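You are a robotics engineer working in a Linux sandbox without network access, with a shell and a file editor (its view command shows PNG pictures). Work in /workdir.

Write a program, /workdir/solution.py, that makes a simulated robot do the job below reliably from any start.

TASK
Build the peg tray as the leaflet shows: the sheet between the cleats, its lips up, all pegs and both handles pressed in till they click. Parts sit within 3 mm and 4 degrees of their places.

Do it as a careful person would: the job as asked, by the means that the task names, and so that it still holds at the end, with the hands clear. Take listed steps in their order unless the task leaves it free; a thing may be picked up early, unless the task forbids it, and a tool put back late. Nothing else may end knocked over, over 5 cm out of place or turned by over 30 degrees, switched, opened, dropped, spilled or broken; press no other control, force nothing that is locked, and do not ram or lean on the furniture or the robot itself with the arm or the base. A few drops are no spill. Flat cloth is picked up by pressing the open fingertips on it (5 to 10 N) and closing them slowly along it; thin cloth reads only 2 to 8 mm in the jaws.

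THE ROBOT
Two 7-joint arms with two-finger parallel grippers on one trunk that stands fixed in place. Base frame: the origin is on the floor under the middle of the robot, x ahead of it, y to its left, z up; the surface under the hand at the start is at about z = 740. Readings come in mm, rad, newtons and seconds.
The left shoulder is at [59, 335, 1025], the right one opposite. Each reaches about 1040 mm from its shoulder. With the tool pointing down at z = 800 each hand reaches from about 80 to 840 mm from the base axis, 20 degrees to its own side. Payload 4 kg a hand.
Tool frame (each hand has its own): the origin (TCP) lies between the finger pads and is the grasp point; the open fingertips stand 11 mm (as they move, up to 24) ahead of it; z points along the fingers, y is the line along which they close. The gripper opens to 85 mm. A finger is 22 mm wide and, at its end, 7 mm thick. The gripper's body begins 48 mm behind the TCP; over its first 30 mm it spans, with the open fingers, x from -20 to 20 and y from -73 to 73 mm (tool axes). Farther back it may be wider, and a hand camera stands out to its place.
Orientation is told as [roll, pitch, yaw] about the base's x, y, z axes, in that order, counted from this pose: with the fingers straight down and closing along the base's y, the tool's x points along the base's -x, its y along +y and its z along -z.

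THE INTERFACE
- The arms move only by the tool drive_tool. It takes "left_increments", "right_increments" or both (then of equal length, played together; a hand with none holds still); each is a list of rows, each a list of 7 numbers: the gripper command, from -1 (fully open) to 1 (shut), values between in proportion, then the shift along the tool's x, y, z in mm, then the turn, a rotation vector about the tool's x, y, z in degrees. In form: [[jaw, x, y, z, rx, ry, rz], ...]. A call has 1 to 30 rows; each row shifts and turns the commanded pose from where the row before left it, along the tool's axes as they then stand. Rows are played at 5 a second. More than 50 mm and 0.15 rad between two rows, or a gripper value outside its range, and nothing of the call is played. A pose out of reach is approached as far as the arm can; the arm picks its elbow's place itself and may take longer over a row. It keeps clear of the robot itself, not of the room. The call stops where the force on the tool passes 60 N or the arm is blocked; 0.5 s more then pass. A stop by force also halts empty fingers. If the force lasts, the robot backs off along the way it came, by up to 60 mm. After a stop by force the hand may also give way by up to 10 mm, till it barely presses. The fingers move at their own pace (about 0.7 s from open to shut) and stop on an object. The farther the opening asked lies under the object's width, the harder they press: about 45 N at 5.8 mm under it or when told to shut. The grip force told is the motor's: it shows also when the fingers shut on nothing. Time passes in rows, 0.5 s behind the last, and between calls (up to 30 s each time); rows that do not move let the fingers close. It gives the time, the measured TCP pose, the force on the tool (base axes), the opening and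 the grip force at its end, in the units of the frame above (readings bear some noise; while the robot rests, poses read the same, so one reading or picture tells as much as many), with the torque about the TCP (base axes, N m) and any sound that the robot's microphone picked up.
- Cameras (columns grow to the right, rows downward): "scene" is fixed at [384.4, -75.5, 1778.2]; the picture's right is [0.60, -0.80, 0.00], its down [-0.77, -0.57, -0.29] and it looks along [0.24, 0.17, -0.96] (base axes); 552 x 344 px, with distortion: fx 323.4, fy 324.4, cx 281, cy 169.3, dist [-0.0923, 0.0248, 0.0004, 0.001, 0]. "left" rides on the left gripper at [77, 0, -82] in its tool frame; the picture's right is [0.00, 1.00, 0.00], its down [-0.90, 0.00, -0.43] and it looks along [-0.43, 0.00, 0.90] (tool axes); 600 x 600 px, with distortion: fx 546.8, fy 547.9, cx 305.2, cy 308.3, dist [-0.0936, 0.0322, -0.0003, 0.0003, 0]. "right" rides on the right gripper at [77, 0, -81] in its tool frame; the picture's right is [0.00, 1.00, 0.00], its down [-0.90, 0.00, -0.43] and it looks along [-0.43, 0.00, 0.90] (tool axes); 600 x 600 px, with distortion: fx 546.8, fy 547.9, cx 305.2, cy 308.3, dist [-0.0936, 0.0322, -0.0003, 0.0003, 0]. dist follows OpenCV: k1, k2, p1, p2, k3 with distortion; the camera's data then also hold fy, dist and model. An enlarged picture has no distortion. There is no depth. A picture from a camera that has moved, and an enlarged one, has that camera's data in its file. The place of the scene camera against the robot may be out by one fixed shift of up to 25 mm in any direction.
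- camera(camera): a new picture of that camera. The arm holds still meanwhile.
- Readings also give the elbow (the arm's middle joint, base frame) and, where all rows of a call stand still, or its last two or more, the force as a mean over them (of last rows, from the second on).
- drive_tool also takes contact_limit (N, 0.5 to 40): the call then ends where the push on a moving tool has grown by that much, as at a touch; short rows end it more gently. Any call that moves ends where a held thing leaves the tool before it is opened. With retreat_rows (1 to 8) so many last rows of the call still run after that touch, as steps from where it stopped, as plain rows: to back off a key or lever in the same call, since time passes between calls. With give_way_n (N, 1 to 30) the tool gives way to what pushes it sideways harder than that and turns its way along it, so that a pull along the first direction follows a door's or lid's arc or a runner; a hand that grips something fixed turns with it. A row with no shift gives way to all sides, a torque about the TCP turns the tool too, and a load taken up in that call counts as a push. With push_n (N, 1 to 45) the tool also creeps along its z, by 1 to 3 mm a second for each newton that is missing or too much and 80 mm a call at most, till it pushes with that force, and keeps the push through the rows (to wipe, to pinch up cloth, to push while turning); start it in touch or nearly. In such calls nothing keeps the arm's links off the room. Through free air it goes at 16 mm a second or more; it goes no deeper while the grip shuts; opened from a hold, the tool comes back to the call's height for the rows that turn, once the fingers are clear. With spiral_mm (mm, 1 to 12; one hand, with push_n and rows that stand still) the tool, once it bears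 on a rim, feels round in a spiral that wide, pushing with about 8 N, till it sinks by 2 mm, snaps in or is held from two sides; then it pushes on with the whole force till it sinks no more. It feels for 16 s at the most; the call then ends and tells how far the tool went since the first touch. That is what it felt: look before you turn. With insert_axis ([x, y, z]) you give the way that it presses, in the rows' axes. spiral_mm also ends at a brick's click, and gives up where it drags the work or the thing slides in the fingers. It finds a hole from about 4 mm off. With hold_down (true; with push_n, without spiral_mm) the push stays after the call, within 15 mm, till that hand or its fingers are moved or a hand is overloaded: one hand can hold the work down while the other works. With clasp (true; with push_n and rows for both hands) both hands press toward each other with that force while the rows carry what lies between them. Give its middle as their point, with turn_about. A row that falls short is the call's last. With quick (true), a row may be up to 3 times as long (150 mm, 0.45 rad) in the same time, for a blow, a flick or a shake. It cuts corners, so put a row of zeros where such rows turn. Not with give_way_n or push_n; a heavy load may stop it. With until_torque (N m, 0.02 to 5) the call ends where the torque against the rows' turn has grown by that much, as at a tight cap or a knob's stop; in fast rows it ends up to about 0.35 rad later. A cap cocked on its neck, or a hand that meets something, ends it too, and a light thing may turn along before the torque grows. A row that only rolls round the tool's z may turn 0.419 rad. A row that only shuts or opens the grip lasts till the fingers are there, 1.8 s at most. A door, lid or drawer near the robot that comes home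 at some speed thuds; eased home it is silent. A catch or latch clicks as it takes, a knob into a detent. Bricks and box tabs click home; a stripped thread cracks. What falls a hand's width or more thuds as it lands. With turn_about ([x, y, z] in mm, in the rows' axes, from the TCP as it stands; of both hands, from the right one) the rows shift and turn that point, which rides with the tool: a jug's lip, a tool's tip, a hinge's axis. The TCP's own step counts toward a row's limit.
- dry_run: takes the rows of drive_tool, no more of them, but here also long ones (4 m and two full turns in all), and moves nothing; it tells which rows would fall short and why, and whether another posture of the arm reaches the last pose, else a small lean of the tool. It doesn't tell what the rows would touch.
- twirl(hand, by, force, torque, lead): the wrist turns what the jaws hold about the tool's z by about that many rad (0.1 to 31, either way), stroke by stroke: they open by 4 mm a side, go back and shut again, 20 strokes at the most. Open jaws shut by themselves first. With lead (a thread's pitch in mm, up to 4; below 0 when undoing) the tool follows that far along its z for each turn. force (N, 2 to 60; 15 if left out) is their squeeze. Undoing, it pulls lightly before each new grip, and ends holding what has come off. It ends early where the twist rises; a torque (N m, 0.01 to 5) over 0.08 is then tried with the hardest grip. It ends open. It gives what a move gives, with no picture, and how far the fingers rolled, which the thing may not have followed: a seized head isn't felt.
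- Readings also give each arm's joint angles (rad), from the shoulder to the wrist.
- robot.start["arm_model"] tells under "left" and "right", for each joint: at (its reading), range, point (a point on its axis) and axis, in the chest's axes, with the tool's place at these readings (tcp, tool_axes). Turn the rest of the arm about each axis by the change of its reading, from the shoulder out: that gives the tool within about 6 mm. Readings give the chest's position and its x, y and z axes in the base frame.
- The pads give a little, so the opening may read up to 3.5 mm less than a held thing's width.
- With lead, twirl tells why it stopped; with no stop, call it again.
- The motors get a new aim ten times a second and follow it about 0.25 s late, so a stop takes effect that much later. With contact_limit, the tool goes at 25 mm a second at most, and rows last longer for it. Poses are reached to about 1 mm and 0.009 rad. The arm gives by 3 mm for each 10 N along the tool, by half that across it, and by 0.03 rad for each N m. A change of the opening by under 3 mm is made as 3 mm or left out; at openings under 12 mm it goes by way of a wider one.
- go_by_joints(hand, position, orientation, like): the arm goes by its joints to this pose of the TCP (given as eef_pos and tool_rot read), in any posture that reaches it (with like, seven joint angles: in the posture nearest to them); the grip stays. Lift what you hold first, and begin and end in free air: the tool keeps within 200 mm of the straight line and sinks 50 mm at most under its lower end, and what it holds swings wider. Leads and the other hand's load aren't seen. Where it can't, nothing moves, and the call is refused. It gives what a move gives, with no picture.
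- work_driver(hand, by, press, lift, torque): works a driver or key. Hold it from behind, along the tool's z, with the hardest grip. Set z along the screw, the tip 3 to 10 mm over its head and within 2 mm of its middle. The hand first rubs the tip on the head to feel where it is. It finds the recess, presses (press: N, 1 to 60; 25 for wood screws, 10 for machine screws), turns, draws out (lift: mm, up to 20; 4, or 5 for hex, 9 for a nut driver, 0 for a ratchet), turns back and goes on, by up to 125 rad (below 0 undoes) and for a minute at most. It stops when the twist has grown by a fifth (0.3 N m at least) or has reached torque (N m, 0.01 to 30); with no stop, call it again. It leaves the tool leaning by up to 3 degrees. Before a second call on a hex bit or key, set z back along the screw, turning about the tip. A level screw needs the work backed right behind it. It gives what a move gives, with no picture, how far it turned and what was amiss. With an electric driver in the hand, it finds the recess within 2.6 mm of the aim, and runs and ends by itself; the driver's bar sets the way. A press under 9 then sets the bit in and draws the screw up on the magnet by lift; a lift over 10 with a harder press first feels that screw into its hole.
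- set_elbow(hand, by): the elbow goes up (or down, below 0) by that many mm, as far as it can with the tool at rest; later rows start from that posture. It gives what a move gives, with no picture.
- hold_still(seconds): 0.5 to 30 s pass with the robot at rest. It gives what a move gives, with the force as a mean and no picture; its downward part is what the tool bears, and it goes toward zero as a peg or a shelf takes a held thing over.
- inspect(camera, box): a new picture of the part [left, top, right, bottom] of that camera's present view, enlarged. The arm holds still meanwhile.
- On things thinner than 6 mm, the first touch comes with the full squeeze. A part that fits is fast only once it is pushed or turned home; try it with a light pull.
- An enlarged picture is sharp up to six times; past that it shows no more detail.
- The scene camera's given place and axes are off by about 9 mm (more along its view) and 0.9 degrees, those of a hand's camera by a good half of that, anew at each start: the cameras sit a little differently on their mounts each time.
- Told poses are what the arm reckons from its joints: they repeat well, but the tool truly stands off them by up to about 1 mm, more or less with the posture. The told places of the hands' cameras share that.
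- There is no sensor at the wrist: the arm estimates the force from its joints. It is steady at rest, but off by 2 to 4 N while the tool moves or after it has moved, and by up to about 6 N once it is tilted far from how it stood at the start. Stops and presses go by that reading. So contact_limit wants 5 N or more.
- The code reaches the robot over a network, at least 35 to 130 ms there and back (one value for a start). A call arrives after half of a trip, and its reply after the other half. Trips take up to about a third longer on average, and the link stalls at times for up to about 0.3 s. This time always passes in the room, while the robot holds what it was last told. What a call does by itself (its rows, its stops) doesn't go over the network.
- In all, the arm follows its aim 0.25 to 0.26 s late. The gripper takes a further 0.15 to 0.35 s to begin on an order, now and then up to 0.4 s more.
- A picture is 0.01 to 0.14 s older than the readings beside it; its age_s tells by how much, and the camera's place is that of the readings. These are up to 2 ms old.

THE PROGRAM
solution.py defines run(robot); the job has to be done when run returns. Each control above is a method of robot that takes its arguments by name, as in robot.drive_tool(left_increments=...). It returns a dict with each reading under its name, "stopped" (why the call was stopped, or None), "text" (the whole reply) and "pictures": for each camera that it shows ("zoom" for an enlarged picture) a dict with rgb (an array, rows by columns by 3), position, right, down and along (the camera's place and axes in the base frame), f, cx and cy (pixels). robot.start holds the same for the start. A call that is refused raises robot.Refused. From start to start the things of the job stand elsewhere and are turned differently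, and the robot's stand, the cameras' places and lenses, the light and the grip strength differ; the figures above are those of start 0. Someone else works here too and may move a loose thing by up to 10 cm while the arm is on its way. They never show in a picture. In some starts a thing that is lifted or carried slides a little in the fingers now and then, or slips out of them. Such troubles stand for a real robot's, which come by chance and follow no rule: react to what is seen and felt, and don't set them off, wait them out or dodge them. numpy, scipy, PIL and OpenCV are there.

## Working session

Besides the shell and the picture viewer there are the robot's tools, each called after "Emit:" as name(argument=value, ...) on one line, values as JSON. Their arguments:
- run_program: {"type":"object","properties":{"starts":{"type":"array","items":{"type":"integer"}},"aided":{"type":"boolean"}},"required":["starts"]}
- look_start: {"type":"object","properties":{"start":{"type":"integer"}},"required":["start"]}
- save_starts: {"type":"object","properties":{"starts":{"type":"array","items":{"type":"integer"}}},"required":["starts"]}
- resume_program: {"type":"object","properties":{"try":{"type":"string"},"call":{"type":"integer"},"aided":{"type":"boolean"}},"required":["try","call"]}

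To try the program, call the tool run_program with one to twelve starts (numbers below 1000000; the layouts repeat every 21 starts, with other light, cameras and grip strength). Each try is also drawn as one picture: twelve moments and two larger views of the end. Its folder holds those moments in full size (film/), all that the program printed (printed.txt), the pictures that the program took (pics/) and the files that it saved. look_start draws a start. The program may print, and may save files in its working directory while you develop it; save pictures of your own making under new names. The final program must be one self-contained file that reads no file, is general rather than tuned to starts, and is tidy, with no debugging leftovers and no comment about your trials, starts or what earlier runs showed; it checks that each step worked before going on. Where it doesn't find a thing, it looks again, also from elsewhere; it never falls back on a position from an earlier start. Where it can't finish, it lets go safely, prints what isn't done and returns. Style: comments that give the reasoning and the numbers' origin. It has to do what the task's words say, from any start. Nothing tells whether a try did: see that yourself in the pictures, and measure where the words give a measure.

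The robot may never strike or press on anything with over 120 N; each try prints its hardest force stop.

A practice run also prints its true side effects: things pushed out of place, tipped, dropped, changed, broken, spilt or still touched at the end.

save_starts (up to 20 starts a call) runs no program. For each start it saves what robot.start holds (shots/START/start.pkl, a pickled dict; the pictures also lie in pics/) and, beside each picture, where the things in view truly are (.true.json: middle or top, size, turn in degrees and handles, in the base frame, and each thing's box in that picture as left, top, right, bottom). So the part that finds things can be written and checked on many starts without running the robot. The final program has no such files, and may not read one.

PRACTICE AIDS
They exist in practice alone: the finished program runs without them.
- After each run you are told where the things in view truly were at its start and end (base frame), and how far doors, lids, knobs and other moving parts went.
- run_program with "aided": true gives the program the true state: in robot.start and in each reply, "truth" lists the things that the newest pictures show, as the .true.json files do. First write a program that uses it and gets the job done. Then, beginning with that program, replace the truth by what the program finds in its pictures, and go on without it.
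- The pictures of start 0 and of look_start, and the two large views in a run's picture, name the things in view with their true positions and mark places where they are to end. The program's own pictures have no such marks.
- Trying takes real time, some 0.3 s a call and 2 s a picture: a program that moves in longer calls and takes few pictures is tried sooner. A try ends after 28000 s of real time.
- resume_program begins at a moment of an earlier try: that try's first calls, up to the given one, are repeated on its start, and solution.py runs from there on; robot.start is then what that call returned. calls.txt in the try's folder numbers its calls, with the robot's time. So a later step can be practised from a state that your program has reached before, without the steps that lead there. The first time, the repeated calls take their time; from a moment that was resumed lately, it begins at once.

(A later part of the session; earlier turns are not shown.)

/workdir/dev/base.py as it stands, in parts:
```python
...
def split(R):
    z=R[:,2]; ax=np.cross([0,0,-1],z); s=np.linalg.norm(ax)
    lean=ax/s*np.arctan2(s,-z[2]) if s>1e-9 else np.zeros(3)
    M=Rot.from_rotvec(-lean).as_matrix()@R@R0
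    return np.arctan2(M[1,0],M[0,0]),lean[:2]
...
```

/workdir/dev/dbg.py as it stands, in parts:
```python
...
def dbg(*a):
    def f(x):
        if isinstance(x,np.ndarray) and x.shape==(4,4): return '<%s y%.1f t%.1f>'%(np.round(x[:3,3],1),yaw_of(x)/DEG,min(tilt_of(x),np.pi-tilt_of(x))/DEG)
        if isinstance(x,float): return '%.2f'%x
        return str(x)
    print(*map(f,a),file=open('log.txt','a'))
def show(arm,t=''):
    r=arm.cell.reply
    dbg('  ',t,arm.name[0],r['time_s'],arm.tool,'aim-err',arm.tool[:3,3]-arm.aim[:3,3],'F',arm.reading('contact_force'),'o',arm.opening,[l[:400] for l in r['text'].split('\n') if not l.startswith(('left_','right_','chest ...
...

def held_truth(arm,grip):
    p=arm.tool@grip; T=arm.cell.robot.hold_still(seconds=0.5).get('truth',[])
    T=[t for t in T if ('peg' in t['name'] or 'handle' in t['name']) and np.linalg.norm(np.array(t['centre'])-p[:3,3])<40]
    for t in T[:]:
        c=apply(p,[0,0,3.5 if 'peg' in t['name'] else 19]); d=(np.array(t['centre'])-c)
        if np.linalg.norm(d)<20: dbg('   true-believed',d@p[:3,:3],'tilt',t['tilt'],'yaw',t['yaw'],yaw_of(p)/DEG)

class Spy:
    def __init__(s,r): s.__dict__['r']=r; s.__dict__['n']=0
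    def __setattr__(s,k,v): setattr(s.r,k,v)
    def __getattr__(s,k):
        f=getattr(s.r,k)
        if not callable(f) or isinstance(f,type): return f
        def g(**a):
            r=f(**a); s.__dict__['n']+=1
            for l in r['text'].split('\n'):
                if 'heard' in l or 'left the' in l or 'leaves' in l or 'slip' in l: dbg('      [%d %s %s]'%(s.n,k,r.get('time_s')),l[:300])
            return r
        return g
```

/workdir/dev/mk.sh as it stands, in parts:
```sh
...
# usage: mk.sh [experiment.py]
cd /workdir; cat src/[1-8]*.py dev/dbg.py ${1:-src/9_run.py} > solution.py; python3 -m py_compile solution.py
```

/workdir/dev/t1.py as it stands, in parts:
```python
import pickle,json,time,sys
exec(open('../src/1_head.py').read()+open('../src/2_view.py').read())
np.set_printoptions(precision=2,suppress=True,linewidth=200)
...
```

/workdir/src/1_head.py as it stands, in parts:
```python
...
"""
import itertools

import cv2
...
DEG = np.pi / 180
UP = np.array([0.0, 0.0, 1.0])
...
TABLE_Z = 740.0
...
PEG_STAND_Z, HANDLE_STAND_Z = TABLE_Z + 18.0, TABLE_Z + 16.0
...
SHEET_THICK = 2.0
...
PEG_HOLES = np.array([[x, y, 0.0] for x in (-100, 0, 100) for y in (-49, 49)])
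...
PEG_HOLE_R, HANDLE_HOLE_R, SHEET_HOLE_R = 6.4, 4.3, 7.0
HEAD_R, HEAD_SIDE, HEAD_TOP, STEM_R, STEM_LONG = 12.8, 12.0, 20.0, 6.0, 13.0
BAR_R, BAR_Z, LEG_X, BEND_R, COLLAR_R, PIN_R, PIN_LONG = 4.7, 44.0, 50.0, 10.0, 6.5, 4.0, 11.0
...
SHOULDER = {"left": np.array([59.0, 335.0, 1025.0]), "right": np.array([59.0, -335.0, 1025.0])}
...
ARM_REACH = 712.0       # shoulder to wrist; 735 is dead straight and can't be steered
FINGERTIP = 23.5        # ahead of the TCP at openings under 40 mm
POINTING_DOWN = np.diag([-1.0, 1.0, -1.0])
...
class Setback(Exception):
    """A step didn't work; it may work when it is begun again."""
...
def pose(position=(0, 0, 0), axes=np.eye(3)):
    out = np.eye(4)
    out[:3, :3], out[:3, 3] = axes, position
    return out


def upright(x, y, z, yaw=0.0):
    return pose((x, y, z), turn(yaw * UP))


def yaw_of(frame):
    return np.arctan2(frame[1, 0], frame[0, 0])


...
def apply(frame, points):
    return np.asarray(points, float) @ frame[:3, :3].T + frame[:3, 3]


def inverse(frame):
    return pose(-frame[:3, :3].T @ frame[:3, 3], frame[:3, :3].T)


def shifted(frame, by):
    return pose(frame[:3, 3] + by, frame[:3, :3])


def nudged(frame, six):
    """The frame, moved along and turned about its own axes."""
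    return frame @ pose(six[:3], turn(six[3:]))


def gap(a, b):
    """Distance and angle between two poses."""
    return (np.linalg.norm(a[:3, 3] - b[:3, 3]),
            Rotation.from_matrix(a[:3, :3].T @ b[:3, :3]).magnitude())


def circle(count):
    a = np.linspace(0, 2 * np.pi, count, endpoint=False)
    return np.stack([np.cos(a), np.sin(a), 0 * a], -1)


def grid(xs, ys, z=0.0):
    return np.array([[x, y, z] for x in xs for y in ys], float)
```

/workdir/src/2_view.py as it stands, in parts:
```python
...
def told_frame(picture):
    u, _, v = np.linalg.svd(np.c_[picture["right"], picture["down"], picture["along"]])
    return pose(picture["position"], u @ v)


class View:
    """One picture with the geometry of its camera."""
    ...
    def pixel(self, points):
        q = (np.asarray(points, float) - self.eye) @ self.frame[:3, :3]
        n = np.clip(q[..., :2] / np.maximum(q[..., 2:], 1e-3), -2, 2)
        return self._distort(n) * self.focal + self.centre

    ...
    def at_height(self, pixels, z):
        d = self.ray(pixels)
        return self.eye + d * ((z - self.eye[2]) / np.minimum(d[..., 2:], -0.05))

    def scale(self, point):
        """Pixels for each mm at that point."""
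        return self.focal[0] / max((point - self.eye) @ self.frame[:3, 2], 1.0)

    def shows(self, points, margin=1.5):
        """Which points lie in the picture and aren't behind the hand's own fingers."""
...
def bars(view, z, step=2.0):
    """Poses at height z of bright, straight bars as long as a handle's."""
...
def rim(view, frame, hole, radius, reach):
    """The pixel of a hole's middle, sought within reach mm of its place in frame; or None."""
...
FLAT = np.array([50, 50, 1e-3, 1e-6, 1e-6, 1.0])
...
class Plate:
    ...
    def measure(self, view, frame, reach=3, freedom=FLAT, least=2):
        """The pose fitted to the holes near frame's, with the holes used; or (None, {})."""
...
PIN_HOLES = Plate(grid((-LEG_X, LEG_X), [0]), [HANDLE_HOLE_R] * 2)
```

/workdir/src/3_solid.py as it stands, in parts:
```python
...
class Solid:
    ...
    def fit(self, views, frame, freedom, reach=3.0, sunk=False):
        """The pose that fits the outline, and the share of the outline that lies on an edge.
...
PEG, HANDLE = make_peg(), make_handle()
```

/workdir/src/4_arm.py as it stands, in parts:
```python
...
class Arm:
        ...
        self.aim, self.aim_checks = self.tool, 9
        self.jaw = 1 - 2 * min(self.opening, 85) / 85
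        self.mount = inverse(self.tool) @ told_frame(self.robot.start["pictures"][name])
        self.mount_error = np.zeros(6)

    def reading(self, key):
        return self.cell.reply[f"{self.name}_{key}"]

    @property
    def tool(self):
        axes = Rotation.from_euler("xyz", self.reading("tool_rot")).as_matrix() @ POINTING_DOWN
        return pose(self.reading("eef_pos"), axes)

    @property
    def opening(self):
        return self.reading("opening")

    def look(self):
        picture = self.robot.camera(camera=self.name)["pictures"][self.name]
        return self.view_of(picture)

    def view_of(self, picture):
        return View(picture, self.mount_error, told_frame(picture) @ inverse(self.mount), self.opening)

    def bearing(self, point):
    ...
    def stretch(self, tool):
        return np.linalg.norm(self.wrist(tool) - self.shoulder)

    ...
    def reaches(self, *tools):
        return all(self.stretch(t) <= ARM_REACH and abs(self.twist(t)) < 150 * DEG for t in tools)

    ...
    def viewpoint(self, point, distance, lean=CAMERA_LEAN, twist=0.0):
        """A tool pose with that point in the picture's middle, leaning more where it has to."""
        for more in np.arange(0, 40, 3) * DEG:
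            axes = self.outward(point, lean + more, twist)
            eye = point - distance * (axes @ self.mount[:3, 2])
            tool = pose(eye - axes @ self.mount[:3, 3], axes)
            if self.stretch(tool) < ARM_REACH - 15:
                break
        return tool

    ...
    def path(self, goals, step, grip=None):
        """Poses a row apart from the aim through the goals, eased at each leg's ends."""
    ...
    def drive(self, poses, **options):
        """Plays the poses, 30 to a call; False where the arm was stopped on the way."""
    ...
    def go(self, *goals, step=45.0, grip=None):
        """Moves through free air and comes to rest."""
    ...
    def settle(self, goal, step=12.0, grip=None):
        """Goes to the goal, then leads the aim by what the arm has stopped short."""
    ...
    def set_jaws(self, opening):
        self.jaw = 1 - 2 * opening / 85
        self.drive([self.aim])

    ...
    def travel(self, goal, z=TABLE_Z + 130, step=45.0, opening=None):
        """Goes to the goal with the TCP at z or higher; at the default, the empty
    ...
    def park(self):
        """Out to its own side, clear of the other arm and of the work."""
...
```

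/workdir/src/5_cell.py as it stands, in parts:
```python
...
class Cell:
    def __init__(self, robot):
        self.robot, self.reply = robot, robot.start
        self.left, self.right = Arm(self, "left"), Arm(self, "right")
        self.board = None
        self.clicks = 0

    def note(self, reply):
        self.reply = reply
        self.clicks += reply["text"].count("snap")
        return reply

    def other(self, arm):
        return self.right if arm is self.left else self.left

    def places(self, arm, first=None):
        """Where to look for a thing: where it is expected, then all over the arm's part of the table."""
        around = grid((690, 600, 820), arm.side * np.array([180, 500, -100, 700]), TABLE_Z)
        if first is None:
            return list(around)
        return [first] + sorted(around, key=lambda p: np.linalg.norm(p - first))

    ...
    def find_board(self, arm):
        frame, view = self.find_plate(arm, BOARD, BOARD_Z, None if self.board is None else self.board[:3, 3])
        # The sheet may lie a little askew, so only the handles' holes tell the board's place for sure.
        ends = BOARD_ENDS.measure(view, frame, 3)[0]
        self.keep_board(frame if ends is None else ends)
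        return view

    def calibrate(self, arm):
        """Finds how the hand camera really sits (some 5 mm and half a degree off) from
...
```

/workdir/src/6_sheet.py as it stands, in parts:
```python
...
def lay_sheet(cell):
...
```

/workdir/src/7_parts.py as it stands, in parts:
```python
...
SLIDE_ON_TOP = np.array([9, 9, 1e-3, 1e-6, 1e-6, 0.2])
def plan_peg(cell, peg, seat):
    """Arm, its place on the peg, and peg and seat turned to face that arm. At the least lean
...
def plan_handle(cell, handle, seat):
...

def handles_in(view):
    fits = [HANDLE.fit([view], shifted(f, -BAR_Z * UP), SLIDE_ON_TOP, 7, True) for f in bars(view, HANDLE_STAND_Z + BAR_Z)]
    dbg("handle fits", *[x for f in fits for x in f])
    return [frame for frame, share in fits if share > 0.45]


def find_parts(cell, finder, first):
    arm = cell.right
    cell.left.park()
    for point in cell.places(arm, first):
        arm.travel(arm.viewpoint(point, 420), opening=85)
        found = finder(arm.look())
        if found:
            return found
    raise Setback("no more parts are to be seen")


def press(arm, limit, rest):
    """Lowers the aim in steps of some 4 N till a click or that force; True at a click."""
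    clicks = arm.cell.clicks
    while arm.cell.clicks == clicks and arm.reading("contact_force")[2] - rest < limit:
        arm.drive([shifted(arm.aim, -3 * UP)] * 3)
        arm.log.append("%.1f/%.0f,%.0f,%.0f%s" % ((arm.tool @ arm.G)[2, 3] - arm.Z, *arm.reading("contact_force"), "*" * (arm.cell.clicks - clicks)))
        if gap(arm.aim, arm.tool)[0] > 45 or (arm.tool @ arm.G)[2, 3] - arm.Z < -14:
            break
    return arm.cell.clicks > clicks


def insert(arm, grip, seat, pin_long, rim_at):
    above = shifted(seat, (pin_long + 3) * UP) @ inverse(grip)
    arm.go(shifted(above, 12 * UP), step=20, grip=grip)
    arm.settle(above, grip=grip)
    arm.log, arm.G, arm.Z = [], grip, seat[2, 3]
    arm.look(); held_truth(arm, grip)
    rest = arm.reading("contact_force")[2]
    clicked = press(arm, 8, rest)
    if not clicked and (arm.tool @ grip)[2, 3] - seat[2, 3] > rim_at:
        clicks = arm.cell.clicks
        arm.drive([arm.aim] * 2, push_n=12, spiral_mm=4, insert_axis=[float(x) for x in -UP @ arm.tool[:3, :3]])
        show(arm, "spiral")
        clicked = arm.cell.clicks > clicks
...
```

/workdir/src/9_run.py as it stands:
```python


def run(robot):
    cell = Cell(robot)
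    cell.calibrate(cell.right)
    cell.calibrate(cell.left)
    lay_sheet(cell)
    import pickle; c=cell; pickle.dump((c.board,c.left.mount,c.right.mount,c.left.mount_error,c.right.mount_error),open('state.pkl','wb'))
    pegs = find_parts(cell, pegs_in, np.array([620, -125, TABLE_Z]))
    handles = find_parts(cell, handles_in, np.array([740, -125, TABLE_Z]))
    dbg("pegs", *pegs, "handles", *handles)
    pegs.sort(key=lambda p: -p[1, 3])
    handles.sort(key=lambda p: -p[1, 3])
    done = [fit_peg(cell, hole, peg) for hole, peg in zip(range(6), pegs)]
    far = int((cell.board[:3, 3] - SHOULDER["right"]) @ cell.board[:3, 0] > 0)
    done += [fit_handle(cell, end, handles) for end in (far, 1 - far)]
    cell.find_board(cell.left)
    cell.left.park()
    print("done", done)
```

View /tmp/a.png

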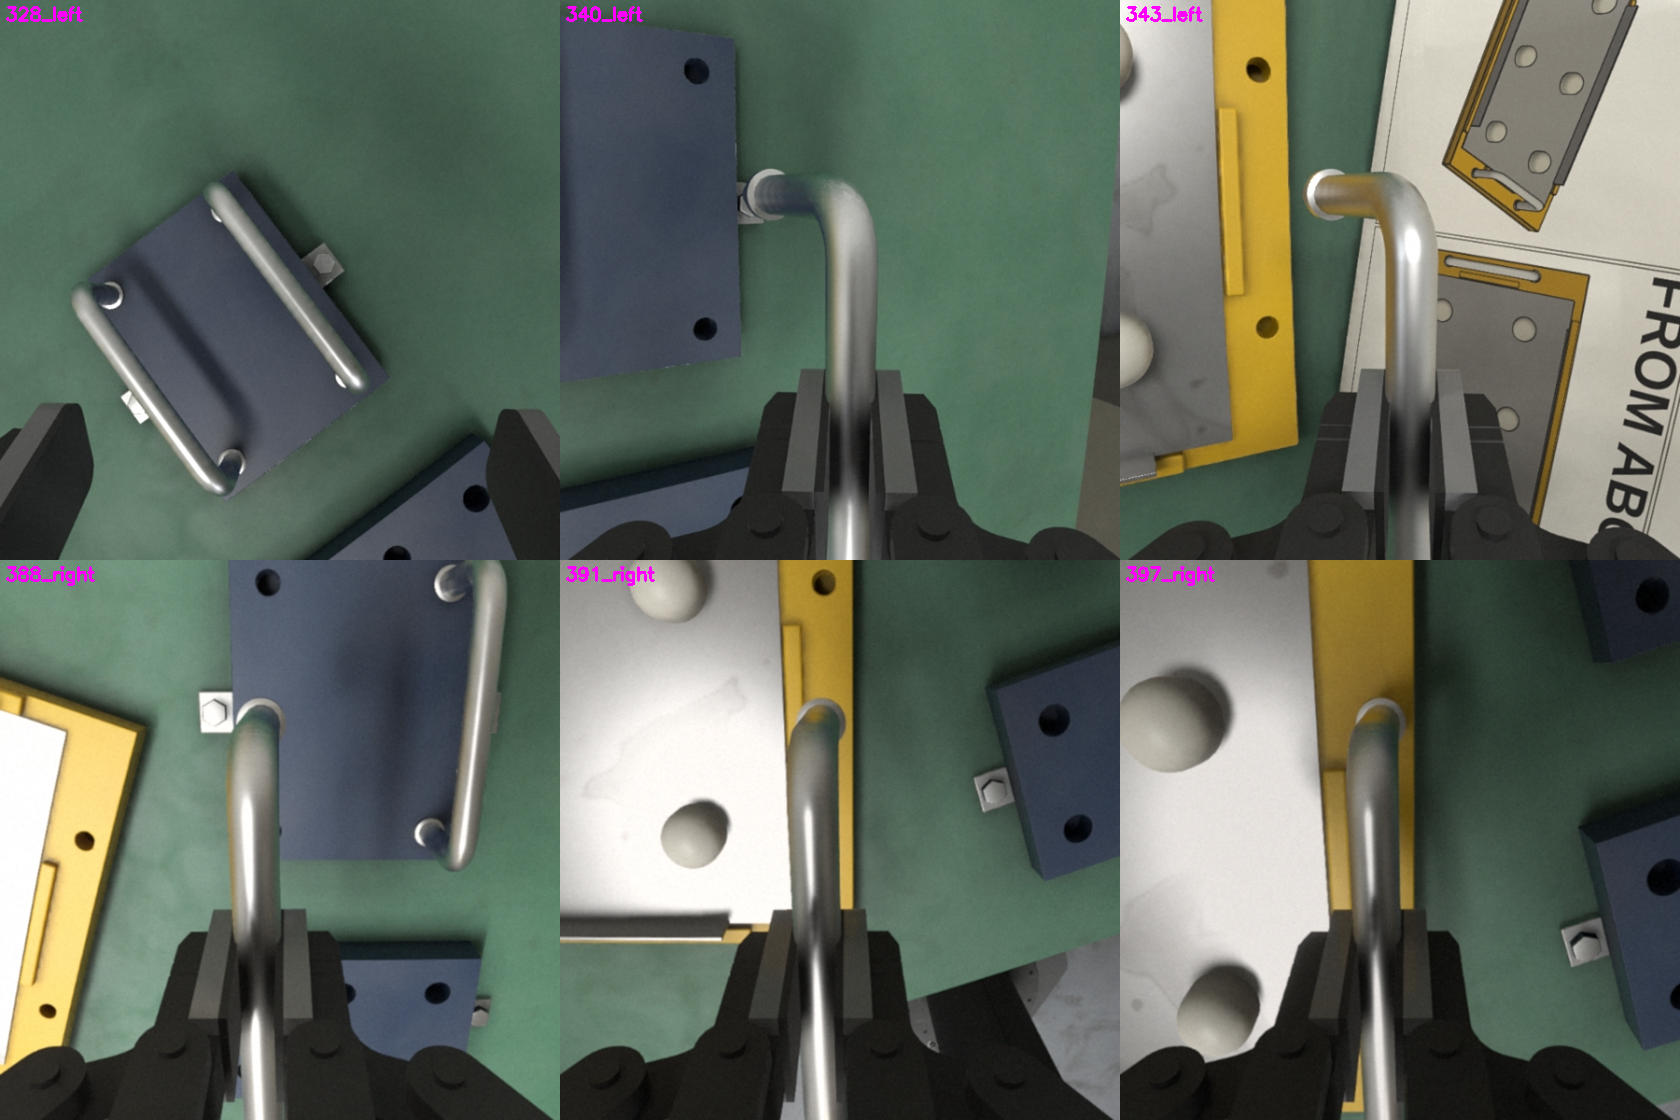

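```bash
cd /workdir; python3 - <<'E'
import re
def sub(fn,a,b,cnt=1):
    s=open(fn).read(); assert a in s,(fn,a); open(fn,'w').write(s.replace(a,b,cnt))
sub('src/1_head.py','import itertools\n','import copy\nimport itertools\n')
sub('src/1_head.py','FINGERTIP = 23.5','ARM_FOLD = 275.0        # the elbow\'s joint ends at 243\nFINGERTIP = 23.5')
sub('src/4_arm.py','''        picture = self.robot.camera(camera=self.name)["pictures"][self.name]
        return self.view_of(picture)

    def view_of(self, picture):
        return View(picture, self.mount_error, told_frame(picture) @ inverse(self.mount), self.opening)
''','''        reply = self.robot.camera(camera=self.name)
        self.cell.listen(reply)
        picture = reply["pictures"][self.name]
        self.view = View(picture, self.mount_error, told_frame(picture) @ inverse(self.mount), self.opening)
        return self.view

    def foresee(self, tool):
        """The geometry that a view from that tool pose would have."""
        view = copy.copy(self.view)
        view.tool, view.opening, view.frame = tool, self.opening, nudged(tool @ self.mount, self.mount_error)
        return view
''')
sub('src/4_arm.py','''    def look(self):''','''    @property
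    def force(self):
        return np.array(self.reading("contact_force"), float)

    def look(self):''')
sub('src/4_arm.py','all(self.stretch(t) <= ARM_REACH and','all(ARM_FOLD <= self.stretch(t) <= ARM_REACH and')
sub('src/4_arm.py','''leaning more where it has to."""
        for more in np.arange(0, 40, 3) * DEG:
''','''leaning otherwise where it has to."""
        for more in sorted(np.arange(-39, 40, 3) * DEG, key=abs):
''')
sub('src/4_arm.py','if self.stretch(tool) < ARM_REACH - 15:','if ARM_FOLD + 10 < self.stretch(tool) < ARM_REACH - 15:')
sub('src/5_cell.py','''        self.clicks = 0

    def note(self, reply):
        self.reply = reply
        self.clicks += reply["text"].count("snap")
        return reply
''','''        self.latched = False

    def note(self, reply):
        self.reply = reply
        self.listen(reply)
        return reply

    def listen(self, reply):
        """A push fit snaps as it goes home, and pops as it comes out again."""
        heard = " ".join(line for line in reply["text"].splitlines() if "heard" in line)
        self.latched = (self.latched or "snap" in heard) and "pop" not in heard
''')
s=open('src/7_parts.py').read()
head=s[:s.index('def handles_in(view):')]
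open('src/7_parts.py','w').write(head+'''def handles_in(view):
    return [shifted(f, -BAR_Z * UP) for f in bars(view, HANDLE_STAND_Z + BAR_Z)]


def find_parts(cell, finder, first):
    arm = cell.right
    cell.left.park()
    for point in cell.places(arm, first):
        arm.travel(arm.viewpoint(point, 420), opening=85)
        found = finder(arm.look())
        if found:
            return found
    raise Setback("no more parts are to be seen")


def press(arm, limit, rest, place):
    cell = arm.cell
    while not cell.latched and (arm.force - rest)[2] < limit:
        force = arm.force - rest
        aside = 0.6 * (place - arm.tool[:3, 3]) + 0.2 * force * (force[2] > 3)
        arm.drive([shifted(arm.aim, aside * [1, 1, 0] - 3 * UP)] * 3)
        arm.log.append("%.1f/%.0f,%.0f,%.0f%s" % ((arm.tool @ arm.G)[2, 3] - arm.Z, *arm.force, "*" * cell.latched))
        if gap(arm.aim, arm.tool)[0] > 45 or (arm.tool @ arm.G)[2, 3] - arm.Z < -4:
            break


def insert(arm, grip, seat, pin_long, rim_at):
    cell = arm.cell
    above = shifted(seat, (pin_long + 3) * UP) @ inverse(grip)
    arm.go(shifted(above, 12 * UP), step=20, grip=grip)
    arm.settle(above, grip=grip)
    arm.log, arm.G, arm.Z = [], grip, seat[2, 3]
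    arm.look(); held_truth(arm, grip)
    rest, cell.latched = arm.force, False
    press(arm, 8, rest, above[:3, 3])
    if not cell.latched and (arm.tool @ grip)[2, 3] - seat[2, 3] > rim_at:
        arm.drive([arm.aim] * 2, push_n=12, spiral_mm=4, insert_axis=[float(x) for x in -UP @ arm.tool[:3, :3]])
        show(arm, "SPIRAL")
        above = arm.tool
    press(arm, 0.7 * arm.reading("grasp_force"), rest, above[:3, 3])
    dbg("pressed", cell.latched, " ".join(arm.log), "at", inverse(seat) @ arm.tool @ grip)
    arm.drive(arm.path([arm.tool], 5))


def fit_peg(cell, hole, peg):
    view = cell.find_board(cell.left)
    seat = cell.board @ upright(*PEG_HOLES[hole][:2], SHEET_THICK)
    px = rim(view, seat, np.zeros(3), SHEET_HOLE_R, 3)
    askew = np.zeros(3) if px is None else view.at_height(px, seat[2, 3]) - seat[:3, 3]
    arm, hold, peg, seat = plan_peg(cell, peg, seat)
    dbg("PEG", hole, arm.name, "board", cell.board, "askew", askew)
    cell.other(arm).park()
    back = -70 * (peg @ hold)[:3, 2]
    arm.travel(shifted(peg @ hold, back), z=TABLE_Z + 110, opening=35)
    peg, share = PEG.fit([arm.look()], peg, SLIDE_ON_TOP * [1, 1, 1, 1, 1, 0], 5, True)
    arm.go(shifted(peg @ hold, 25 * UP), step=20)
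    arm.settle(peg @ hold)
    arm.set_jaws(0)
    grip, shut = inverse(arm.tool) @ peg, arm.opening
    arm.go(shifted(arm.aim, 20 * UP), step=6)
    view = arm.look()
    held, share2 = PEG.fit([view], view.tool @ grip, np.array([3, 1, 1e-3, 1e-6, 1e-6, 1e-6]), 3, True)
    dbg("peg", peg, share, "held", inverse(view.tool @ grip) @ held, share2, shut, arm.opening)
    held_truth(arm, grip)
    grip = inverse(view.tool) @ held
    back = -70 * (seat @ hold)[:3, 2]
    arm.travel(shifted(seat @ inverse(grip), back), z=TABLE_Z + 110, step=30)
    view = arm.look()
    held, share2 = PEG.fit([view], view.tool @ grip, np.array([3, 0.3, 1e-3, 1e-6, 1e-6, 1e-6]), 3, True)
    px = rim(view, seat, np.zeros(3), SHEET_HOLE_R, 6)
    if px is None:
        raise Setback("the hole isn't where it was")
    moved = view.at_height(px, seat[2, 3]) - 0.7 * askew - seat[:3, 3]
    dbg("hole", moved, "held", inverse(view.tool @ grip) @ held, share2, arm.opening)
    insert(arm, grip, shifted(seat, moved), STEM_LONG, 9.5)
    arm.set_jaws(35)
    arm.go(shifted(arm.aim, 40 * UP), step=20)
    return cell.latched


def past_the_handle(arm, frame, grip):
    """The nearest tool pose over frame from which the camera sees both holes there,
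    past the fingers and the held handle. Its pins pass 10 mm over the other handle."""
    holes = apply(frame, PIN_HOLES.holes)
    rings = (holes[:, None] + 11 * circle(12)).reshape(-1, 3)
    wire = np.concatenate([piece[::7] for piece in HANDLE.body])
    for offset in sorted(grid(range(-90, 91, 10), range(-60, 61, 10), 70), key=np.linalg.norm):
        held = frame @ pose(offset)
        view = arm.foresee(held @ inverse(grip))
        if arm.stretch(view.tool) < ARM_REACH + 8 and view.shows(rings).all():
            apart = np.linalg.norm(view.pixel(apply(held, wire))[:, None] - view.pixel(holes), axis=-1)
            if apart.min() > 12 * view.scale(frame[:3, 3]):
                return view.tool
    raise Setback("the handle's holes can't be brought into sight")


def grip_handle(arm, hold, handle):
    arm.travel(shifted(handle @ hold, 40 * UP), opening=26)
    arm.settle(handle @ hold)
    arm.set_jaws(0)
    return inverse(arm.tool) @ handle


def fit_handle(cell, end, handles):
    cell.find_board(cell.left)
    seats = [cell.board @ upright(x, 0, 0, np.pi / 2) for x in (-157, 157)]
    handle = handles.pop(0)
    arm, hold, handle, seat = plan_handle(cell, handle, seats[end])
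    dbg("HANDLE", end, arm.name, hold, handle, seat)
    cell.other(arm).park()
    arm.travel(arm.viewpoint(handle[:3, 3], 260), opening=85)
    handle, share = HANDLE.fit([arm.look()], handle, SLIDE_ON_TOP, 5, True)
    grip = grip_handle(arm, hold, handle)
    gripped = arm.tool
    arm.go(shifted(arm.aim, 18 * UP), step=5)
    arm.go(shifted(arm.aim, 52 * UP), step=15)
    arm.go(past_the_handle(arm, handle, grip), step=20)
    view = arm.look()
    socket = PIN_HOLES.measure(view, handle, 4, FLAT + [0, 0, 0.5, 0, 0, 0])[0]
    dbg("handle", handle, share, "socket", socket, arm.opening)
    if socket is not None:
        grip = inverse(gripped) @ socket
    held_truth(arm, grip)
    arm.go(past_the_handle(arm, seat, grip), step=25, grip=grip)
    view = arm.look()
    found = PIN_HOLES.measure(view, seat, 5, FLAT + [0, 0, 0.5, 0, 0, 0])[0]
    dbg("seat", seat, "found", found, arm.opening)
    if found is None:
        raise Setback("the handle's holes aren't where they were")
    insert(arm, grip, found, PIN_LONG, 8.5)
    arm.set_jaws(26)
    for _ in range(2):
        view = arm.look()
        stands, share = HANDLE.fit([view], found, SLIDE_ON_TOP * [1, 1, 1, 1, 1, 0.05], 4, True)
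        dbg("stands", cell.latched, inverse(found) @ stands, share)
        if cell.latched:
            break
        arm.settle(shifted(stands @ hold, UP))
        arm.set_jaws(0)
        arm.log, arm.G = [], inverse(hold)
        press(arm, 0.7 * arm.reading("grasp_force"), arm.force, arm.tool[:3, 3])
        dbg("REPRESSED", cell.latched, " ".join(arm.log))
        arm.drive(arm.path([arm.tool], 5))
        arm.set_jaws(26)
    arm.go(shifted(arm.aim, 40 * UP), step=20)
    return cell.latched
''')
open('src/9_run.py','w').write('''

def run(robot):
    robot = Spy(robot)
    cell = Cell(robot)
    try:
        cell.calibrate(cell.right)
        cell.calibrate(cell.left)
        lay_sheet(cell)
        import pickle; c=cell; pickle.dump((c.board,c.left.mount,c.right.mount,c.left.mount_error,c.right.mount_error),open('state.pkl','wb'))
        pegs = find_parts(cell, pegs_in, np.array([620, -125, TABLE_Z]))
        maybe = find_parts(cell, handles_in, np.array([740, -125, TABLE_Z]))
        handles = []
        for f in maybe:
            if len(handles) < 2:
                arm = cell.right
                arm.travel(arm.viewpoint(f[:3, 3], 260), opening=85)
                f, share = HANDLE.fit([arm.look()], f, SLIDE_ON_TOP, 7, True)
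                dbg("confirm", f, share)
                if share > 0.42:
                    handles.append(f)
        dbg("pegs", *pegs, "handles", *handles)
        pegs.sort(key=lambda p: -p[1, 3])
        handles.sort(key=lambda p: -p[1, 3])
        done = [fit_peg(cell, hole, peg) for hole, peg in zip(range(6), pegs)]
        far = int((cell.board[:3, 3] - SHOULDER["right"]) @ cell.board[:3, 0] > 0)
        done += [fit_handle(cell, end, handles) for end in (far, 1 - far)]
        cell.find_board(cell.left)
        cell.left.park()
        dbg("DONE", done)
    except Exception as e:
        import traceback
        dbg("FAILED", traceback.format_exc()[-500:])
        robot.camera(camera="scene"); cell.left.look(); cell.right.look()
''')
s=open('dev/dbg.py').read()
s=s[:s.index('def held_truth')]+'''
def held_truth(arm,grip):
    p=arm.tool@grip; T=arm.cell.robot.last_truth
    T=[t for t in T if ('peg' in t['name'] or 'handle' in t['name']) and np.linalg.norm(np.array(t['centre'])-p[:3,3])<45]
    for t in T[:]:
        c=apply(p,[0,0,3.5 if 'peg' in t['name'] else 19]); d=(np.array(t['centre'])-c)
        if np.linalg.norm(d)<25: dbg('   true-believed',d@p[:3,:3],'tilt',t['tilt'],'yaw',t['yaw'],yaw_of(p)/DEG, 'SLID' if t['tilt']>2 or np.linalg.norm(d)>2.2 else '')

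class Spy:
    def __init__(s,r): s.__dict__.update(r=r,n=0,last_truth=[],known={})
    def __setattr__(s,k,v): setattr(s.r,k,v)
    def __getattr__(s,k):
        f=getattr(s.r,k)
        if not callable(f) or isinstance(f,type): return f
        def g(**a):
            r=f(**a); s.__dict__['n']+=1
            for l in r['text'].split('\\n'):
                if ('heard' in l and l!='heard: snap') or l.startswith('stopped') and 'contact_limit' not in a: dbg('      NOTE [%d %s %s]'%(s.n,k,r.get('time_s')),l[:300])
            if k=='camera':
                s.__dict__['last_truth']=r.get('truth',[])
                for t in s.last_truth:
                    if 'peg' in t['name'] or 'handle' in t['name']: continue
                    o=s.known.get(t['name']); c=np.array(t['centre']); s.known[t['name']]=c
                    if o is not None and np.linalg.norm(c-o)>6 and ('sheet' not in t['name'] or c[2]<752): dbg('      MOVED [%d]'%s.n,t['name'],o,c,t['yaw'])
            return r
        return g
'''
open('dev/dbg.py','w').write(s)
E
dev/mk.sh
```

```text
(no output)
```

Emit:
run_program(starts=[1,3,4,6,9,10,11,12], aided=true)

```text
start 1: the program ran to its end; ended at 452 s after 292 calls; force stops 0; side effects: pt handle0 is still touched; picture: runs/020_start1/film.png
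truly, at the start (base frame, mm): tray board middle [651.0, 194.0, 750.0], turned -82.0 degrees; facing sheet middle [670.0, 601.0, 749.0], turned 67.0 degrees; locating peg middle [555.0, -52.0, 761.0], turned -90.0 degrees; locating peg middle [555.0, -100.0, 761.0], turned -90.0 degrees; locating peg middle [555.0, -148.0, 761.0], turned -90.0 degrees; locating peg middle [605.0, -52.0, 761.0], turned -90.0 degrees; locating peg middle [605.0, -100.0, 761.0], turned -90.0 degrees; locating peg middle [605.0, -148.0, 761.0], turned -90.0 degrees; carrying handle middle [740.0, -65.0, 775.0], turned -90.0 degrees; carrying handle middle [740.0, -135.0, 775.0], turned -90.0 degrees
truly, at the end (base frame, mm): tray board middle [651.0, 194.0, 750.0], turned -82.0 degrees; facing sheet middle [651.0, 195.0, 765.0], turned -82.0 degrees; locating peg middle [616.0, 88.0, 762.0], turned -76.0 degrees; locating peg middle [602.0, 187.0, 762.0], turned -63.0 degrees; locating peg middle [587.0, 286.0, 762.0], turned -51.0 degrees; locating peg middle [713.0, 102.0, 762.0], turned -74.0 degrees; locating peg middle [699.0, 201.0, 762.0], turned -63.0 degrees; locating peg middle [685.0, 300.0, 762.0], turned -51.0 degrees; carrying handle middle [577.0, 351.0, 846.0], turned -82.0 degrees; carrying handle middle [740.0, -135.0, 775.0], turned -90.0 degrees

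start 3: the program ran to its end; ended at 516 s after 344 calls; force stops 0; side effects: none; picture: runs/020_start3/film.png
truly, at the start (base frame, mm): tray board middle [693.0, 244.0, 750.0], turned 170.0 degrees; facing sheet middle [705.0, 599.0, 749.0], turned -128.0 degrees; locating peg middle [555.0, -52.0, 761.0], turned -90.0 degrees; locating peg middle [555.0, -100.0, 761.0], turned -90.0 degrees; locating peg middle [555.0, -148.0, 761.0], turned -90.0 degrees; locating peg middle [605.0, -52.0, 761.0], turned -90.0 degrees; locating peg middle [605.0, -100.0, 761.0], turned -90.0 degrees; locating peg middle [605.0, -148.0, 761.0], turned -90.0 degrees; carrying handle middle [740.0, -65.0, 775.0], turned -90.0 degrees; carrying handle middle [740.0, -135.0, 775.0], turned -90.0 degrees
truly, at the end (base frame, mm): tray board middle [694.0, 241.0, 750.0], turned 171.0 degrees; facing sheet middle [694.0, 241.0, 765.0], turned 171.0 degrees; locating peg middle [801.0, 273.0, 761.0], turned -56.0 degrees; locating peg middle [702.0, 289.0, 761.0], turned -52.0 degrees; locating peg middle [604.0, 305.0, 762.0], turned -48.0 degrees; locating peg middle [785.0, 176.0, 762.0], turned -66.0 degrees; locating peg middle [686.0, 192.0, 762.0], turned -63.0 degrees; locating peg middle [588.0, 209.0, 761.0], turned -62.0 degrees; carrying handle middle [849.0, 215.0, 775.0], turned -9.0 degrees; carrying handle middle [539.0, 266.0, 775.0], turned -9.0 degrees

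start 4: the program ran to its end; ended at 102 s after 46 calls; force stops 0; side effects: pt sheet is still touched; picture: runs/020_start4/film.png
truly, at the start (base frame, mm): tray board middle [669.0, 129.0, 750.0], turned -99.0 degrees; facing sheet middle [792.0, 478.0, 749.0], turned -1.0 degrees; locating peg middle [555.0, -102.0, 761.0], turned -90.0 degrees; locating peg middle [555.0, -150.0, 761.0], turned -90.0 degrees; locating peg middle [555.0, -198.0, 761.0], turned -90.0 degrees; locating peg middle [605.0, -102.0, 761.0], turned -90.0 degrees; locating peg middle [605.0, -150.0, 761.0], turned -90.0 degrees; locating peg middle [605.0, -198.0, 761.0], turned -90.0 degrees; carrying handle middle [740.0, -115.0, 775.0], turned -90.0 degrees; carrying handle middle [740.0, -185.0, 775.0], turned -90.0 degrees
truly, at the end (base frame, mm): tray board middle [669.0, 129.0, 750.0], turned -99.0 degrees; facing sheet middle [667.0, 127.0, 810.0], turned -100.0 degrees; locating peg middle [555.0, -102.0, 761.0], turned -90.0 degrees; locating peg middle [555.0, -150.0, 761.0], turned -90.0 degrees; locating peg middle [555.0, -198.0, 761.0], turned -90.0 degrees; locating peg middle [605.0, -102.0, 761.0], turned -90.0 degrees; locating peg middle [605.0, -150.0, 761.0], turned -90.0 degrees; locating peg middle [605.0, -198.0, 761.0], turned -90.0 degrees; carrying handle middle [740.0, -115.0, 775.0], turned -90.0 degrees; carrying handle middle [740.0, -185.0, 775.0], turned -90.0 degrees; leaflet middle [976.0, -19.0, 873.0], turned -74.0 degrees

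start 6: the program ran to its end; ended at 472 s after 309 calls; force stops 0; side effects: none; picture: runs/020_start6/film.png
truly, at the start (base frame, mm): tray board middle [679.0, 174.0, 750.0], turned 145.0 degrees; facing sheet middle [732.0, 572.0, 749.0], turned -170.0 degrees; locating peg middle [555.0, -52.0, 761.0], turned -90.0 degrees; locating peg middle [555.0, -100.0, 761.0], turned -90.0 degrees; locating peg middle [555.0, -148.0, 761.0], turned -90.0 degrees; locating peg middle [605.0, -52.0, 761.0], turned -90.0 degrees; locating peg middle [605.0, -100.0, 761.0], turned -90.0 degrees; locating peg middle [605.0, -148.0, 761.0], turned -90.0 degrees; carrying handle middle [740.0, -65.0, 775.0], turned -90.0 degrees; carrying handle middle [740.0, -135.0, 775.0], turned -90.0 degrees
truly, at the end (base frame, mm): tray board middle [677.0, 173.0, 750.0], turned 146.0 degrees; facing sheet middle [677.0, 173.0, 765.0], turned 146.0 degrees; locating peg middle [788.0, 159.0, 762.0], turned -62.0 degrees; locating peg middle [704.0, 214.0, 766.0], turned -58.0 degrees; locating peg middle [621.0, 269.0, 766.0], turned -52.0 degrees; locating peg middle [733.0, 77.0, 762.0], turned -76.0 degrees; locating peg middle [650.0, 132.0, 762.0], turned -70.0 degrees; locating peg middle [566.0, 187.0, 765.0], turned -64.0 degrees; carrying handle middle [808.0, 86.0, 775.0], turned -34.0 degrees; carrying handle middle [740.0, -135.0, 775.0], turned -90.0 degrees

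start 9: the program ran to its end; ended at 485 s after 329 calls; force stops 0; side effects: pt handle1 is still touched; picture: runs/020_start9/film.png
truly, at the start (base frame, mm): tray board middle [639.0, 195.0, 750.0], turned -81.0 degrees; facing sheet middle [694.0, 549.0, 749.0], turned 9.0 degrees; locating peg middle [555.0, -52.0, 761.0], turned -90.0 degrees; locating peg middle [555.0, -100.0, 761.0], turned -90.0 degrees; locating peg middle [555.0, -148.0, 761.0], turned -90.0 degrees; locating peg middle [605.0, -52.0, 761.0], turned -90.0 degrees; locating peg middle [605.0, -100.0, 761.0], turned -90.0 degrees; locating peg middle [605.0, -148.0, 761.0], turned -90.0 degrees; carrying handle middle [740.0, -65.0, 775.0], turned -90.0 degrees; carrying handle middle [740.0, -135.0, 775.0], turned -90.0 degrees
truly, at the end (base frame, mm): tray board middle [638.0, 194.0, 750.0], turned -80.0 degrees; facing sheet middle [638.0, 194.0, 765.0], turned -80.0 degrees; locating peg middle [607.0, 87.0, 762.0], turned -75.0 degrees; locating peg middle [590.0, 186.0, 761.0], turned -64.0 degrees; locating peg middle [573.0, 285.0, 761.0], turned -51.0 degrees; locating peg middle [703.0, 104.0, 762.0], turned -74.0 degrees; locating peg middle [687.0, 202.0, 762.0], turned -63.0 degrees; locating peg middle [670.0, 301.0, 761.0], turned -51.0 degrees; carrying handle middle [612.0, 349.0, 775.0], turned -81.0 degrees; carrying handle middle [644.0, 36.0, 846.0], turned -80.0 degrees; leaflet middle [999.0, 278.0, 873.0], turned -101.0 degrees

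start 10: the program ran to its end; ended at 499 s after 341 calls; force stops 0; side effects: pt handle1 is still touched; picture: runs/020_start10/film.png
truly, at the start (base frame, mm): tray board middle [682.0, 126.0, 750.0], turned 10.0 degrees; facing sheet middle [687.0, 440.0, 749.0], turned 16.0 degrees; locating peg middle [555.0, -102.0, 761.0], turned -90.0 degrees; locating peg middle [555.0, -150.0, 761.0], turned -90.0 degrees; locating peg middle [555.0, -198.0, 761.0], turned -90.0 degrees; locating peg middle [605.0, -102.0, 761.0], turned -90.0 degrees; locating peg middle [605.0, -150.0, 761.0], turned -90.0 degrees; locating peg middle [605.0, -198.0, 761.0], turned -90.0 degrees; carrying handle middle [740.0, -115.0, 775.0], turned -90.0 degrees; carrying handle middle [740.0, -185.0, 775.0], turned -90.0 degrees
truly, at the end (base frame, mm): tray board middle [683.0, 126.0, 750.0], turned 9.0 degrees; facing sheet middle [683.0, 127.0, 765.0], turned 9.0 degrees; locating peg middle [577.0, 158.0, 762.0], turned -67.0 degrees; locating peg middle [675.0, 175.0, 762.0], turned -61.0 degrees; locating peg middle [774.0, 191.0, 762.0], turned -54.0 degrees; locating peg middle [593.0, 62.0, 762.0], turned -78.0 degrees; locating peg middle [691.0, 78.0, 762.0], turned -71.0 degrees; locating peg middle [790.0, 95.0, 762.0], turned -64.0 degrees; carrying handle middle [740.0, -115.0, 775.0], turned -90.0 degrees; carrying handle middle [530.0, 81.0, 848.0], turned 10.0 degrees

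start 11: the program ran to its end; ended at 414 s after 283 calls; force stops 0; side effects: none; picture: runs/020_start11/film.png
truly, at the start (base frame, mm): tray board middle [743.0, 156.0, 750.0], turned 15.0 degrees; facing sheet middle [771.0, 458.0, 749.0], turned 21.0 degrees; locating peg middle [605.0, -102.0, 761.0], turned -90.0 degrees; locating peg middle [605.0, -150.0, 761.0], turned -90.0 degrees; locating peg middle [605.0, -198.0, 761.0], turned -90.0 degrees; locating peg middle [655.0, -102.0, 761.0], turned -90.0 degrees; locating peg middle [655.0, -150.0, 761.0], turned -90.0 degrees; locating peg middle [655.0, -198.0, 761.0], turned -90.0 degrees; carrying handle middle [790.0, -115.0, 775.0], turned -90.0 degrees; carrying handle middle [790.0, -185.0, 775.0], turned -90.0 degrees
truly, at the end (base frame, mm): tray board middle [744.0, 157.0, 750.0], turned 15.0 degrees; facing sheet middle [744.0, 157.0, 765.0], turned 15.0 degrees; locating peg middle [635.0, 179.0, 761.0], turned -66.0 degrees; locating peg middle [732.0, 204.0, 762.0], turned -59.0 degrees; locating peg middle [828.0, 230.0, 762.0], turned -54.0 degrees; locating peg middle [660.0, 84.0, 762.0], turned -76.0 degrees; locating peg middle [757.0, 110.0, 762.0], turned -68.0 degrees; locating peg middle [853.0, 135.0, 761.0], turned -62.0 degrees; carrying handle middle [790.0, -115.0, 775.0], turned -90.0 degrees; carrying handle middle [790.0, -185.0, 775.0], turned -90.0 degrees

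start 12: the program ran to its end; ended at 102 s after 48 calls; force stops 0; side effects: pt sheet is still touched; picture: runs/020_start12/film.png
truly, at the start (base frame, mm): tray board middle [711.0, 255.0, 750.0], turned -92.0 degrees; facing sheet middle [738.0, 602.0, 749.0], turned 6.0 degrees; locating peg middle [555.0, -52.0, 761.0], turned -90.0 degrees; locating peg middle [555.0, -100.0, 761.0], turned -90.0 degrees; locating peg middle [555.0, -148.0, 761.0], turned -90.0 degrees; locating peg middle [605.0, -52.0, 761.0], turned -90.0 degrees; locating peg middle [605.0, -100.0, 761.0], turned -90.0 degrees; locating peg middle [605.0, -148.0, 761.0], turned -90.0 degrees; carrying handle middle [740.0, -65.0, 775.0], turned -90.0 degrees; carrying handle middle [740.0, -135.0, 775.0], turned -90.0 degrees
truly, at the end (base frame, mm): tray board middle [711.0, 255.0, 750.0], turned -92.0 degrees; facing sheet middle [706.0, 255.0, 791.0], turned -92.0 degrees; locating peg middle [555.0, -148.0, 761.0], turned -90.0 degrees; locating peg middle [605.0, -52.0, 761.0], turned -90.0 degrees; locating peg middle [605.0, -100.0, 761.0], turned -90.0 degrees; locating peg middle [605.0, -148.0, 761.0], turned -90.0 degrees; carrying handle middle [740.0, -65.0, 775.0], turned -90.0 degrees; carrying handle middle [740.0, -135.0, 775.0], turned -90.0 degrees; leaflet middle [1044.0, 167.0, 873.0], turned -96.0 degrees
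```

```bash
cd /workdir; for s in 1 3 4 6 9 10 11 12; do echo "== $s"; grep -E -A6 "FAILED" runs/020_start$s/log.txt | tail -4 | cut -c1-200; grep -E "NOTE|MOVED|SLID|SPIRAL|REPRESSED|DONE|pressed False|SHORT|STOPPED|confirm|^handle|^seat|stands|laid" runs/020_start$s/log.txt | cut -c1-260; done
```

```text
== 1
             ~~~~~~~~~~^^^^^^^^^^^^^^^^^^^^
  File "solution.py", line 1035, in fit_handle
    raise Setback("the handle's holes aren't where they were")
<run_path>.Setback: the handle's holes aren't where they were
laid <[-0.3  0.2  0.5] y-0.1 t0.1>
confirm <[ 739.5 -134.8  756. ] y0.3 t0.0> 0.39
confirm <[739.5 -64.8 756. ] y0.2 t0.0> 0.70
confirm <[885.2 -32.1 756. ] y85.7 t0.0> 0.38
confirm <[924.6 -93.7 756. ] y0.3 t0.0> 0.21
confirm <[599.6 -34.2 756. ] y26.5 t0.0> 0.15
handle <[738.2 -65.7 756. ] y-0.0 t0.0> 0.87 socket <[738.4 -65.5 756. ] y0.0 t0.0> 9.50
seat <[626.7 348.4 756. ] y8.3 t0.0> found None 9.50
== 3
laid <[ 0.4 -0.3  0.1] y0.1 t0.2>
confirm <[ 740.3 -135.7  756. ] y0.1 t0.0> 0.45
confirm <[740.7 -65.4 756. ] y-0.3 t0.0> 0.51
handle <[740.2 -65.3 756. ] y-0.1 t0.0> 0.76 socket <[740.6 -65.2 756.1] y0.2 t0.0> 9.60
seat <[849.4 215.  756. ] y80.6 t0.0> found <[849.5 215.2 756. ] y80.5 t0.0> 9.60
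stands True <[-1.  -0.6  0. ] y0.2 t0.0> 0.47
handle <[ 740.3 -136.3  756. ] y0.0 t0.0> 0.54 socket <[ 740.  -135.7  756. ] y-0.1 t0.0> 9.60
seat <[538.8 266.3 756. ] y80.7 t0.0> found <[540.2 266.1 756. ] y80.4 t0.0> 9.60
stands True <[0. 0. 0.] y0.0 t0.0> 0.55
DONE [True, True, True, True, True, True, True, True]
== 4
    ~~~~~~~~~^^^^^^
  File "solution.py", line 854, in lay_sheet
    off = inverse(goal) @ seen
          ~~~~~~~~~~~~~~^~~~~~
      MOVED [43] leaflet [963.  21. 873.] [976. -19. 873.] -74.00
== 6
             ~~~~~~~~~~^^^^^^^^^^^^^^^^^^^^
  File "solution.py", line 1013, in fit_handle
    handle = handles.pop(0)
IndexError: pop from empty list
laid <[-0.7 -2.4 -0.3] y0.3 t0.2>
confirm <[ 739.5 -135.2  756. ] y0.2 t0.0> 0.35
confirm <[ 951.4 -128.8  756. ] y-0.6 t0.0> 0.29
confirm <[739.4 -64.9 756. ] y-0.1 t0.0> 0.53
confirm <[904.5  -6.5 756. ] y86.3 t0.0> 0.37
confirm <[903.1 -69.4 756. ] y86.3 t0.0> 0.37
   SPIRAL l 200.80 <[778.  164.2 789.6] y-14.1 t25.8> aim-err [0. 0. 0.] F [-3.8, -1.8, 9.2] o 25.20 ['the left tool went since the first touch: [0.8, 6.0, -7.4]']
pressed False 12.8/-1,2,1 10.6/1,3,3 9.0/1,4,6 6.4/1,4,6 5.5/-1,4,10 4.6/-3,5,13 4.3/-2,5,16 at <[0.9 0.8 4.3] y-0.0 t0.5>
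   true-believed [-0.5  -2.33 -0.19] tilt 1 yaw -71.00 -19.07 SLID
pressed False 12.6/-2,1,-1 10.2/-1,3,1 9.2/0,3,3 6.5/0,4,4 5.5/-3,4,8 4.7/-3,4,10 4.0/-4,4,14 at <[0.4 0.7 4. ] y-0.1 t0.9>
pressed False 12.9/1,1,0 10.6/1,2,-0 9.2/2,3,3 6.2/1,4,3 5.3/-0,4,8 4.2/-2,5,11 3.6/-3,3,15 at <[0.2 0.7 3.6] y0.0 t0.5>
handle <[739.6 -64.4 756. ] y0.0 t0.0> 0.83 socket <[739.6 -64.5 756.1] y-0.1 t0.0> 9.60
seat <[807.8  86.6 756. ] y56.4 t0.0> found <[807.5  86.3 756.1] y56.4 t0.0> 9.60
stands True <[-0.1 -0.2  0. ] y-0.2 t0.0> 0.54
== 9
             ~~~~~~~~~~^^^^^^^^^^^^^^^^^^^^
  File "solution.py", line 1035, in fit_handle
    raise Setback("the handle's holes aren't where they were")
<run_path>.Setback: the handle's holes aren't where they were
laid <[ 0.2 -0.5  0.1] y-0.1 t0.2>
confirm <[678.6  23.2 756. ] y9.6 t0.0> 0.42
confirm <[ 739.3 -135.8  756. ] y-0.0 t0.0> 0.64
confirm <[899.6  95.3 756. ] y25.3 t0.0> 0.10
confirm <[739.7 -65.4 756. ] y0.6 t0.0> 0.57
handle <[739.9 -65.5 756. ] y-0.0 t0.0> 0.70 socket None 9.60
seat <[613.6 348.1 756. ] y9.3 t0.0> found <[613.2 347.9 756.1] y9.2 t0.0> 9.60
stands True <[-0.6  0.5  0. ] y-0.5 t0.0> 0.53
handle <[ 739.9 -135.6  756. ] y0.3 t0.0> 0.56 socket None 9.60
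seat <[664.   39.3 756. ] y9.5 t0.0> found None 9.60
== 10
             ~~~~~~~~~~^^^^^^^^^^^^^^^^^^^^
  File "solution.py", line 1035, in fit_handle
    raise Setback("the handle's holes aren't where they were")
<run_path>.Setback: the handle's holes aren't where they were
laid <[0.2 0.4 0.6] y-0.1 t0.1>
confirm <[ 739.9 -185.4  756. ] y0.3 t0.0> 0.67
confirm <[ 740.1 -115.6  756. ] y0.4 t0.0> 0.28
confirm <[685.1  24.5 756. ] y9.4 t0.0> 0.70
handle <[689.7  26.9 756. ] y9.4 t0.0> 0.77 socket None 0.00
seat <[838.5 153.3 756. ] y-80.5 t0.0> found <[838.4 152.7 756. ] y-80.4 t0.0> 0.00
pressed False 10.8/-1,-2,-2 7.3/-0,-2,-0 4.8/0,-1,0 1.9/-1,0,-0 -1.1/-1,-1,-0 -4.4/-1,-2,0 -7.1/-1,-3,0 at <[ 0.3 -0.  -7.1] y-0.1 t0.2>
stands False <[-1.4  1.6 -0. ] y0.0 t0.0> 0.04
REPRESSED False -2.1/-2,-2,0 -5.8/0,-3,-0
stands False <[-1.9 -3.1 -0. ] y0.0 t0.0> 0.09
REPRESSED False -2.2/-1,-1,2 -4.9/-1,-1,2
handle <[ 739.8 -185.5  756. ] y0.2 t0.0> 0.65 socket None 9.60
seat <[528.7 101.5 756. ] y99.5 t0.0> found None 9.60
== 11
             ~~~~~~~~~~^^^^^^^^^^^^^^^^^^^^
  File "solution.py", line 1014, in fit_handle
    arm, hold, handle, seat = plan_handle(cell, handle, seats[end])
                              ~~~~~~~~~~~^^^^^^^^^^^^^^^^^^^^^^^^^^
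laid <[-0.7  0.1  0.3] y-0.0 t0.3>
confirm <[ 789.8 -185.4  756. ] y0.2 t0.0> 0.65
confirm <[ 789.7 -115.2  756. ] y-0.1 t0.0> 0.37
confirm <[723.8  48.4 756. ] y14.7 t0.0> 0.33
confirm <[685.4  -3.5 756. ] y15.0 t0.0> 0.00
   true-believed [0.21 0.62 0.9 ] tilt 3 yaw -89.00 -36.27 SLID
== 12
    ~~~~~~~~~^^^^^^
  File "solution.py", line 854, in lay_sheet
    off = inverse(goal) @ seen
          ~~~~~~~~~~~~~~^~~~~~
```

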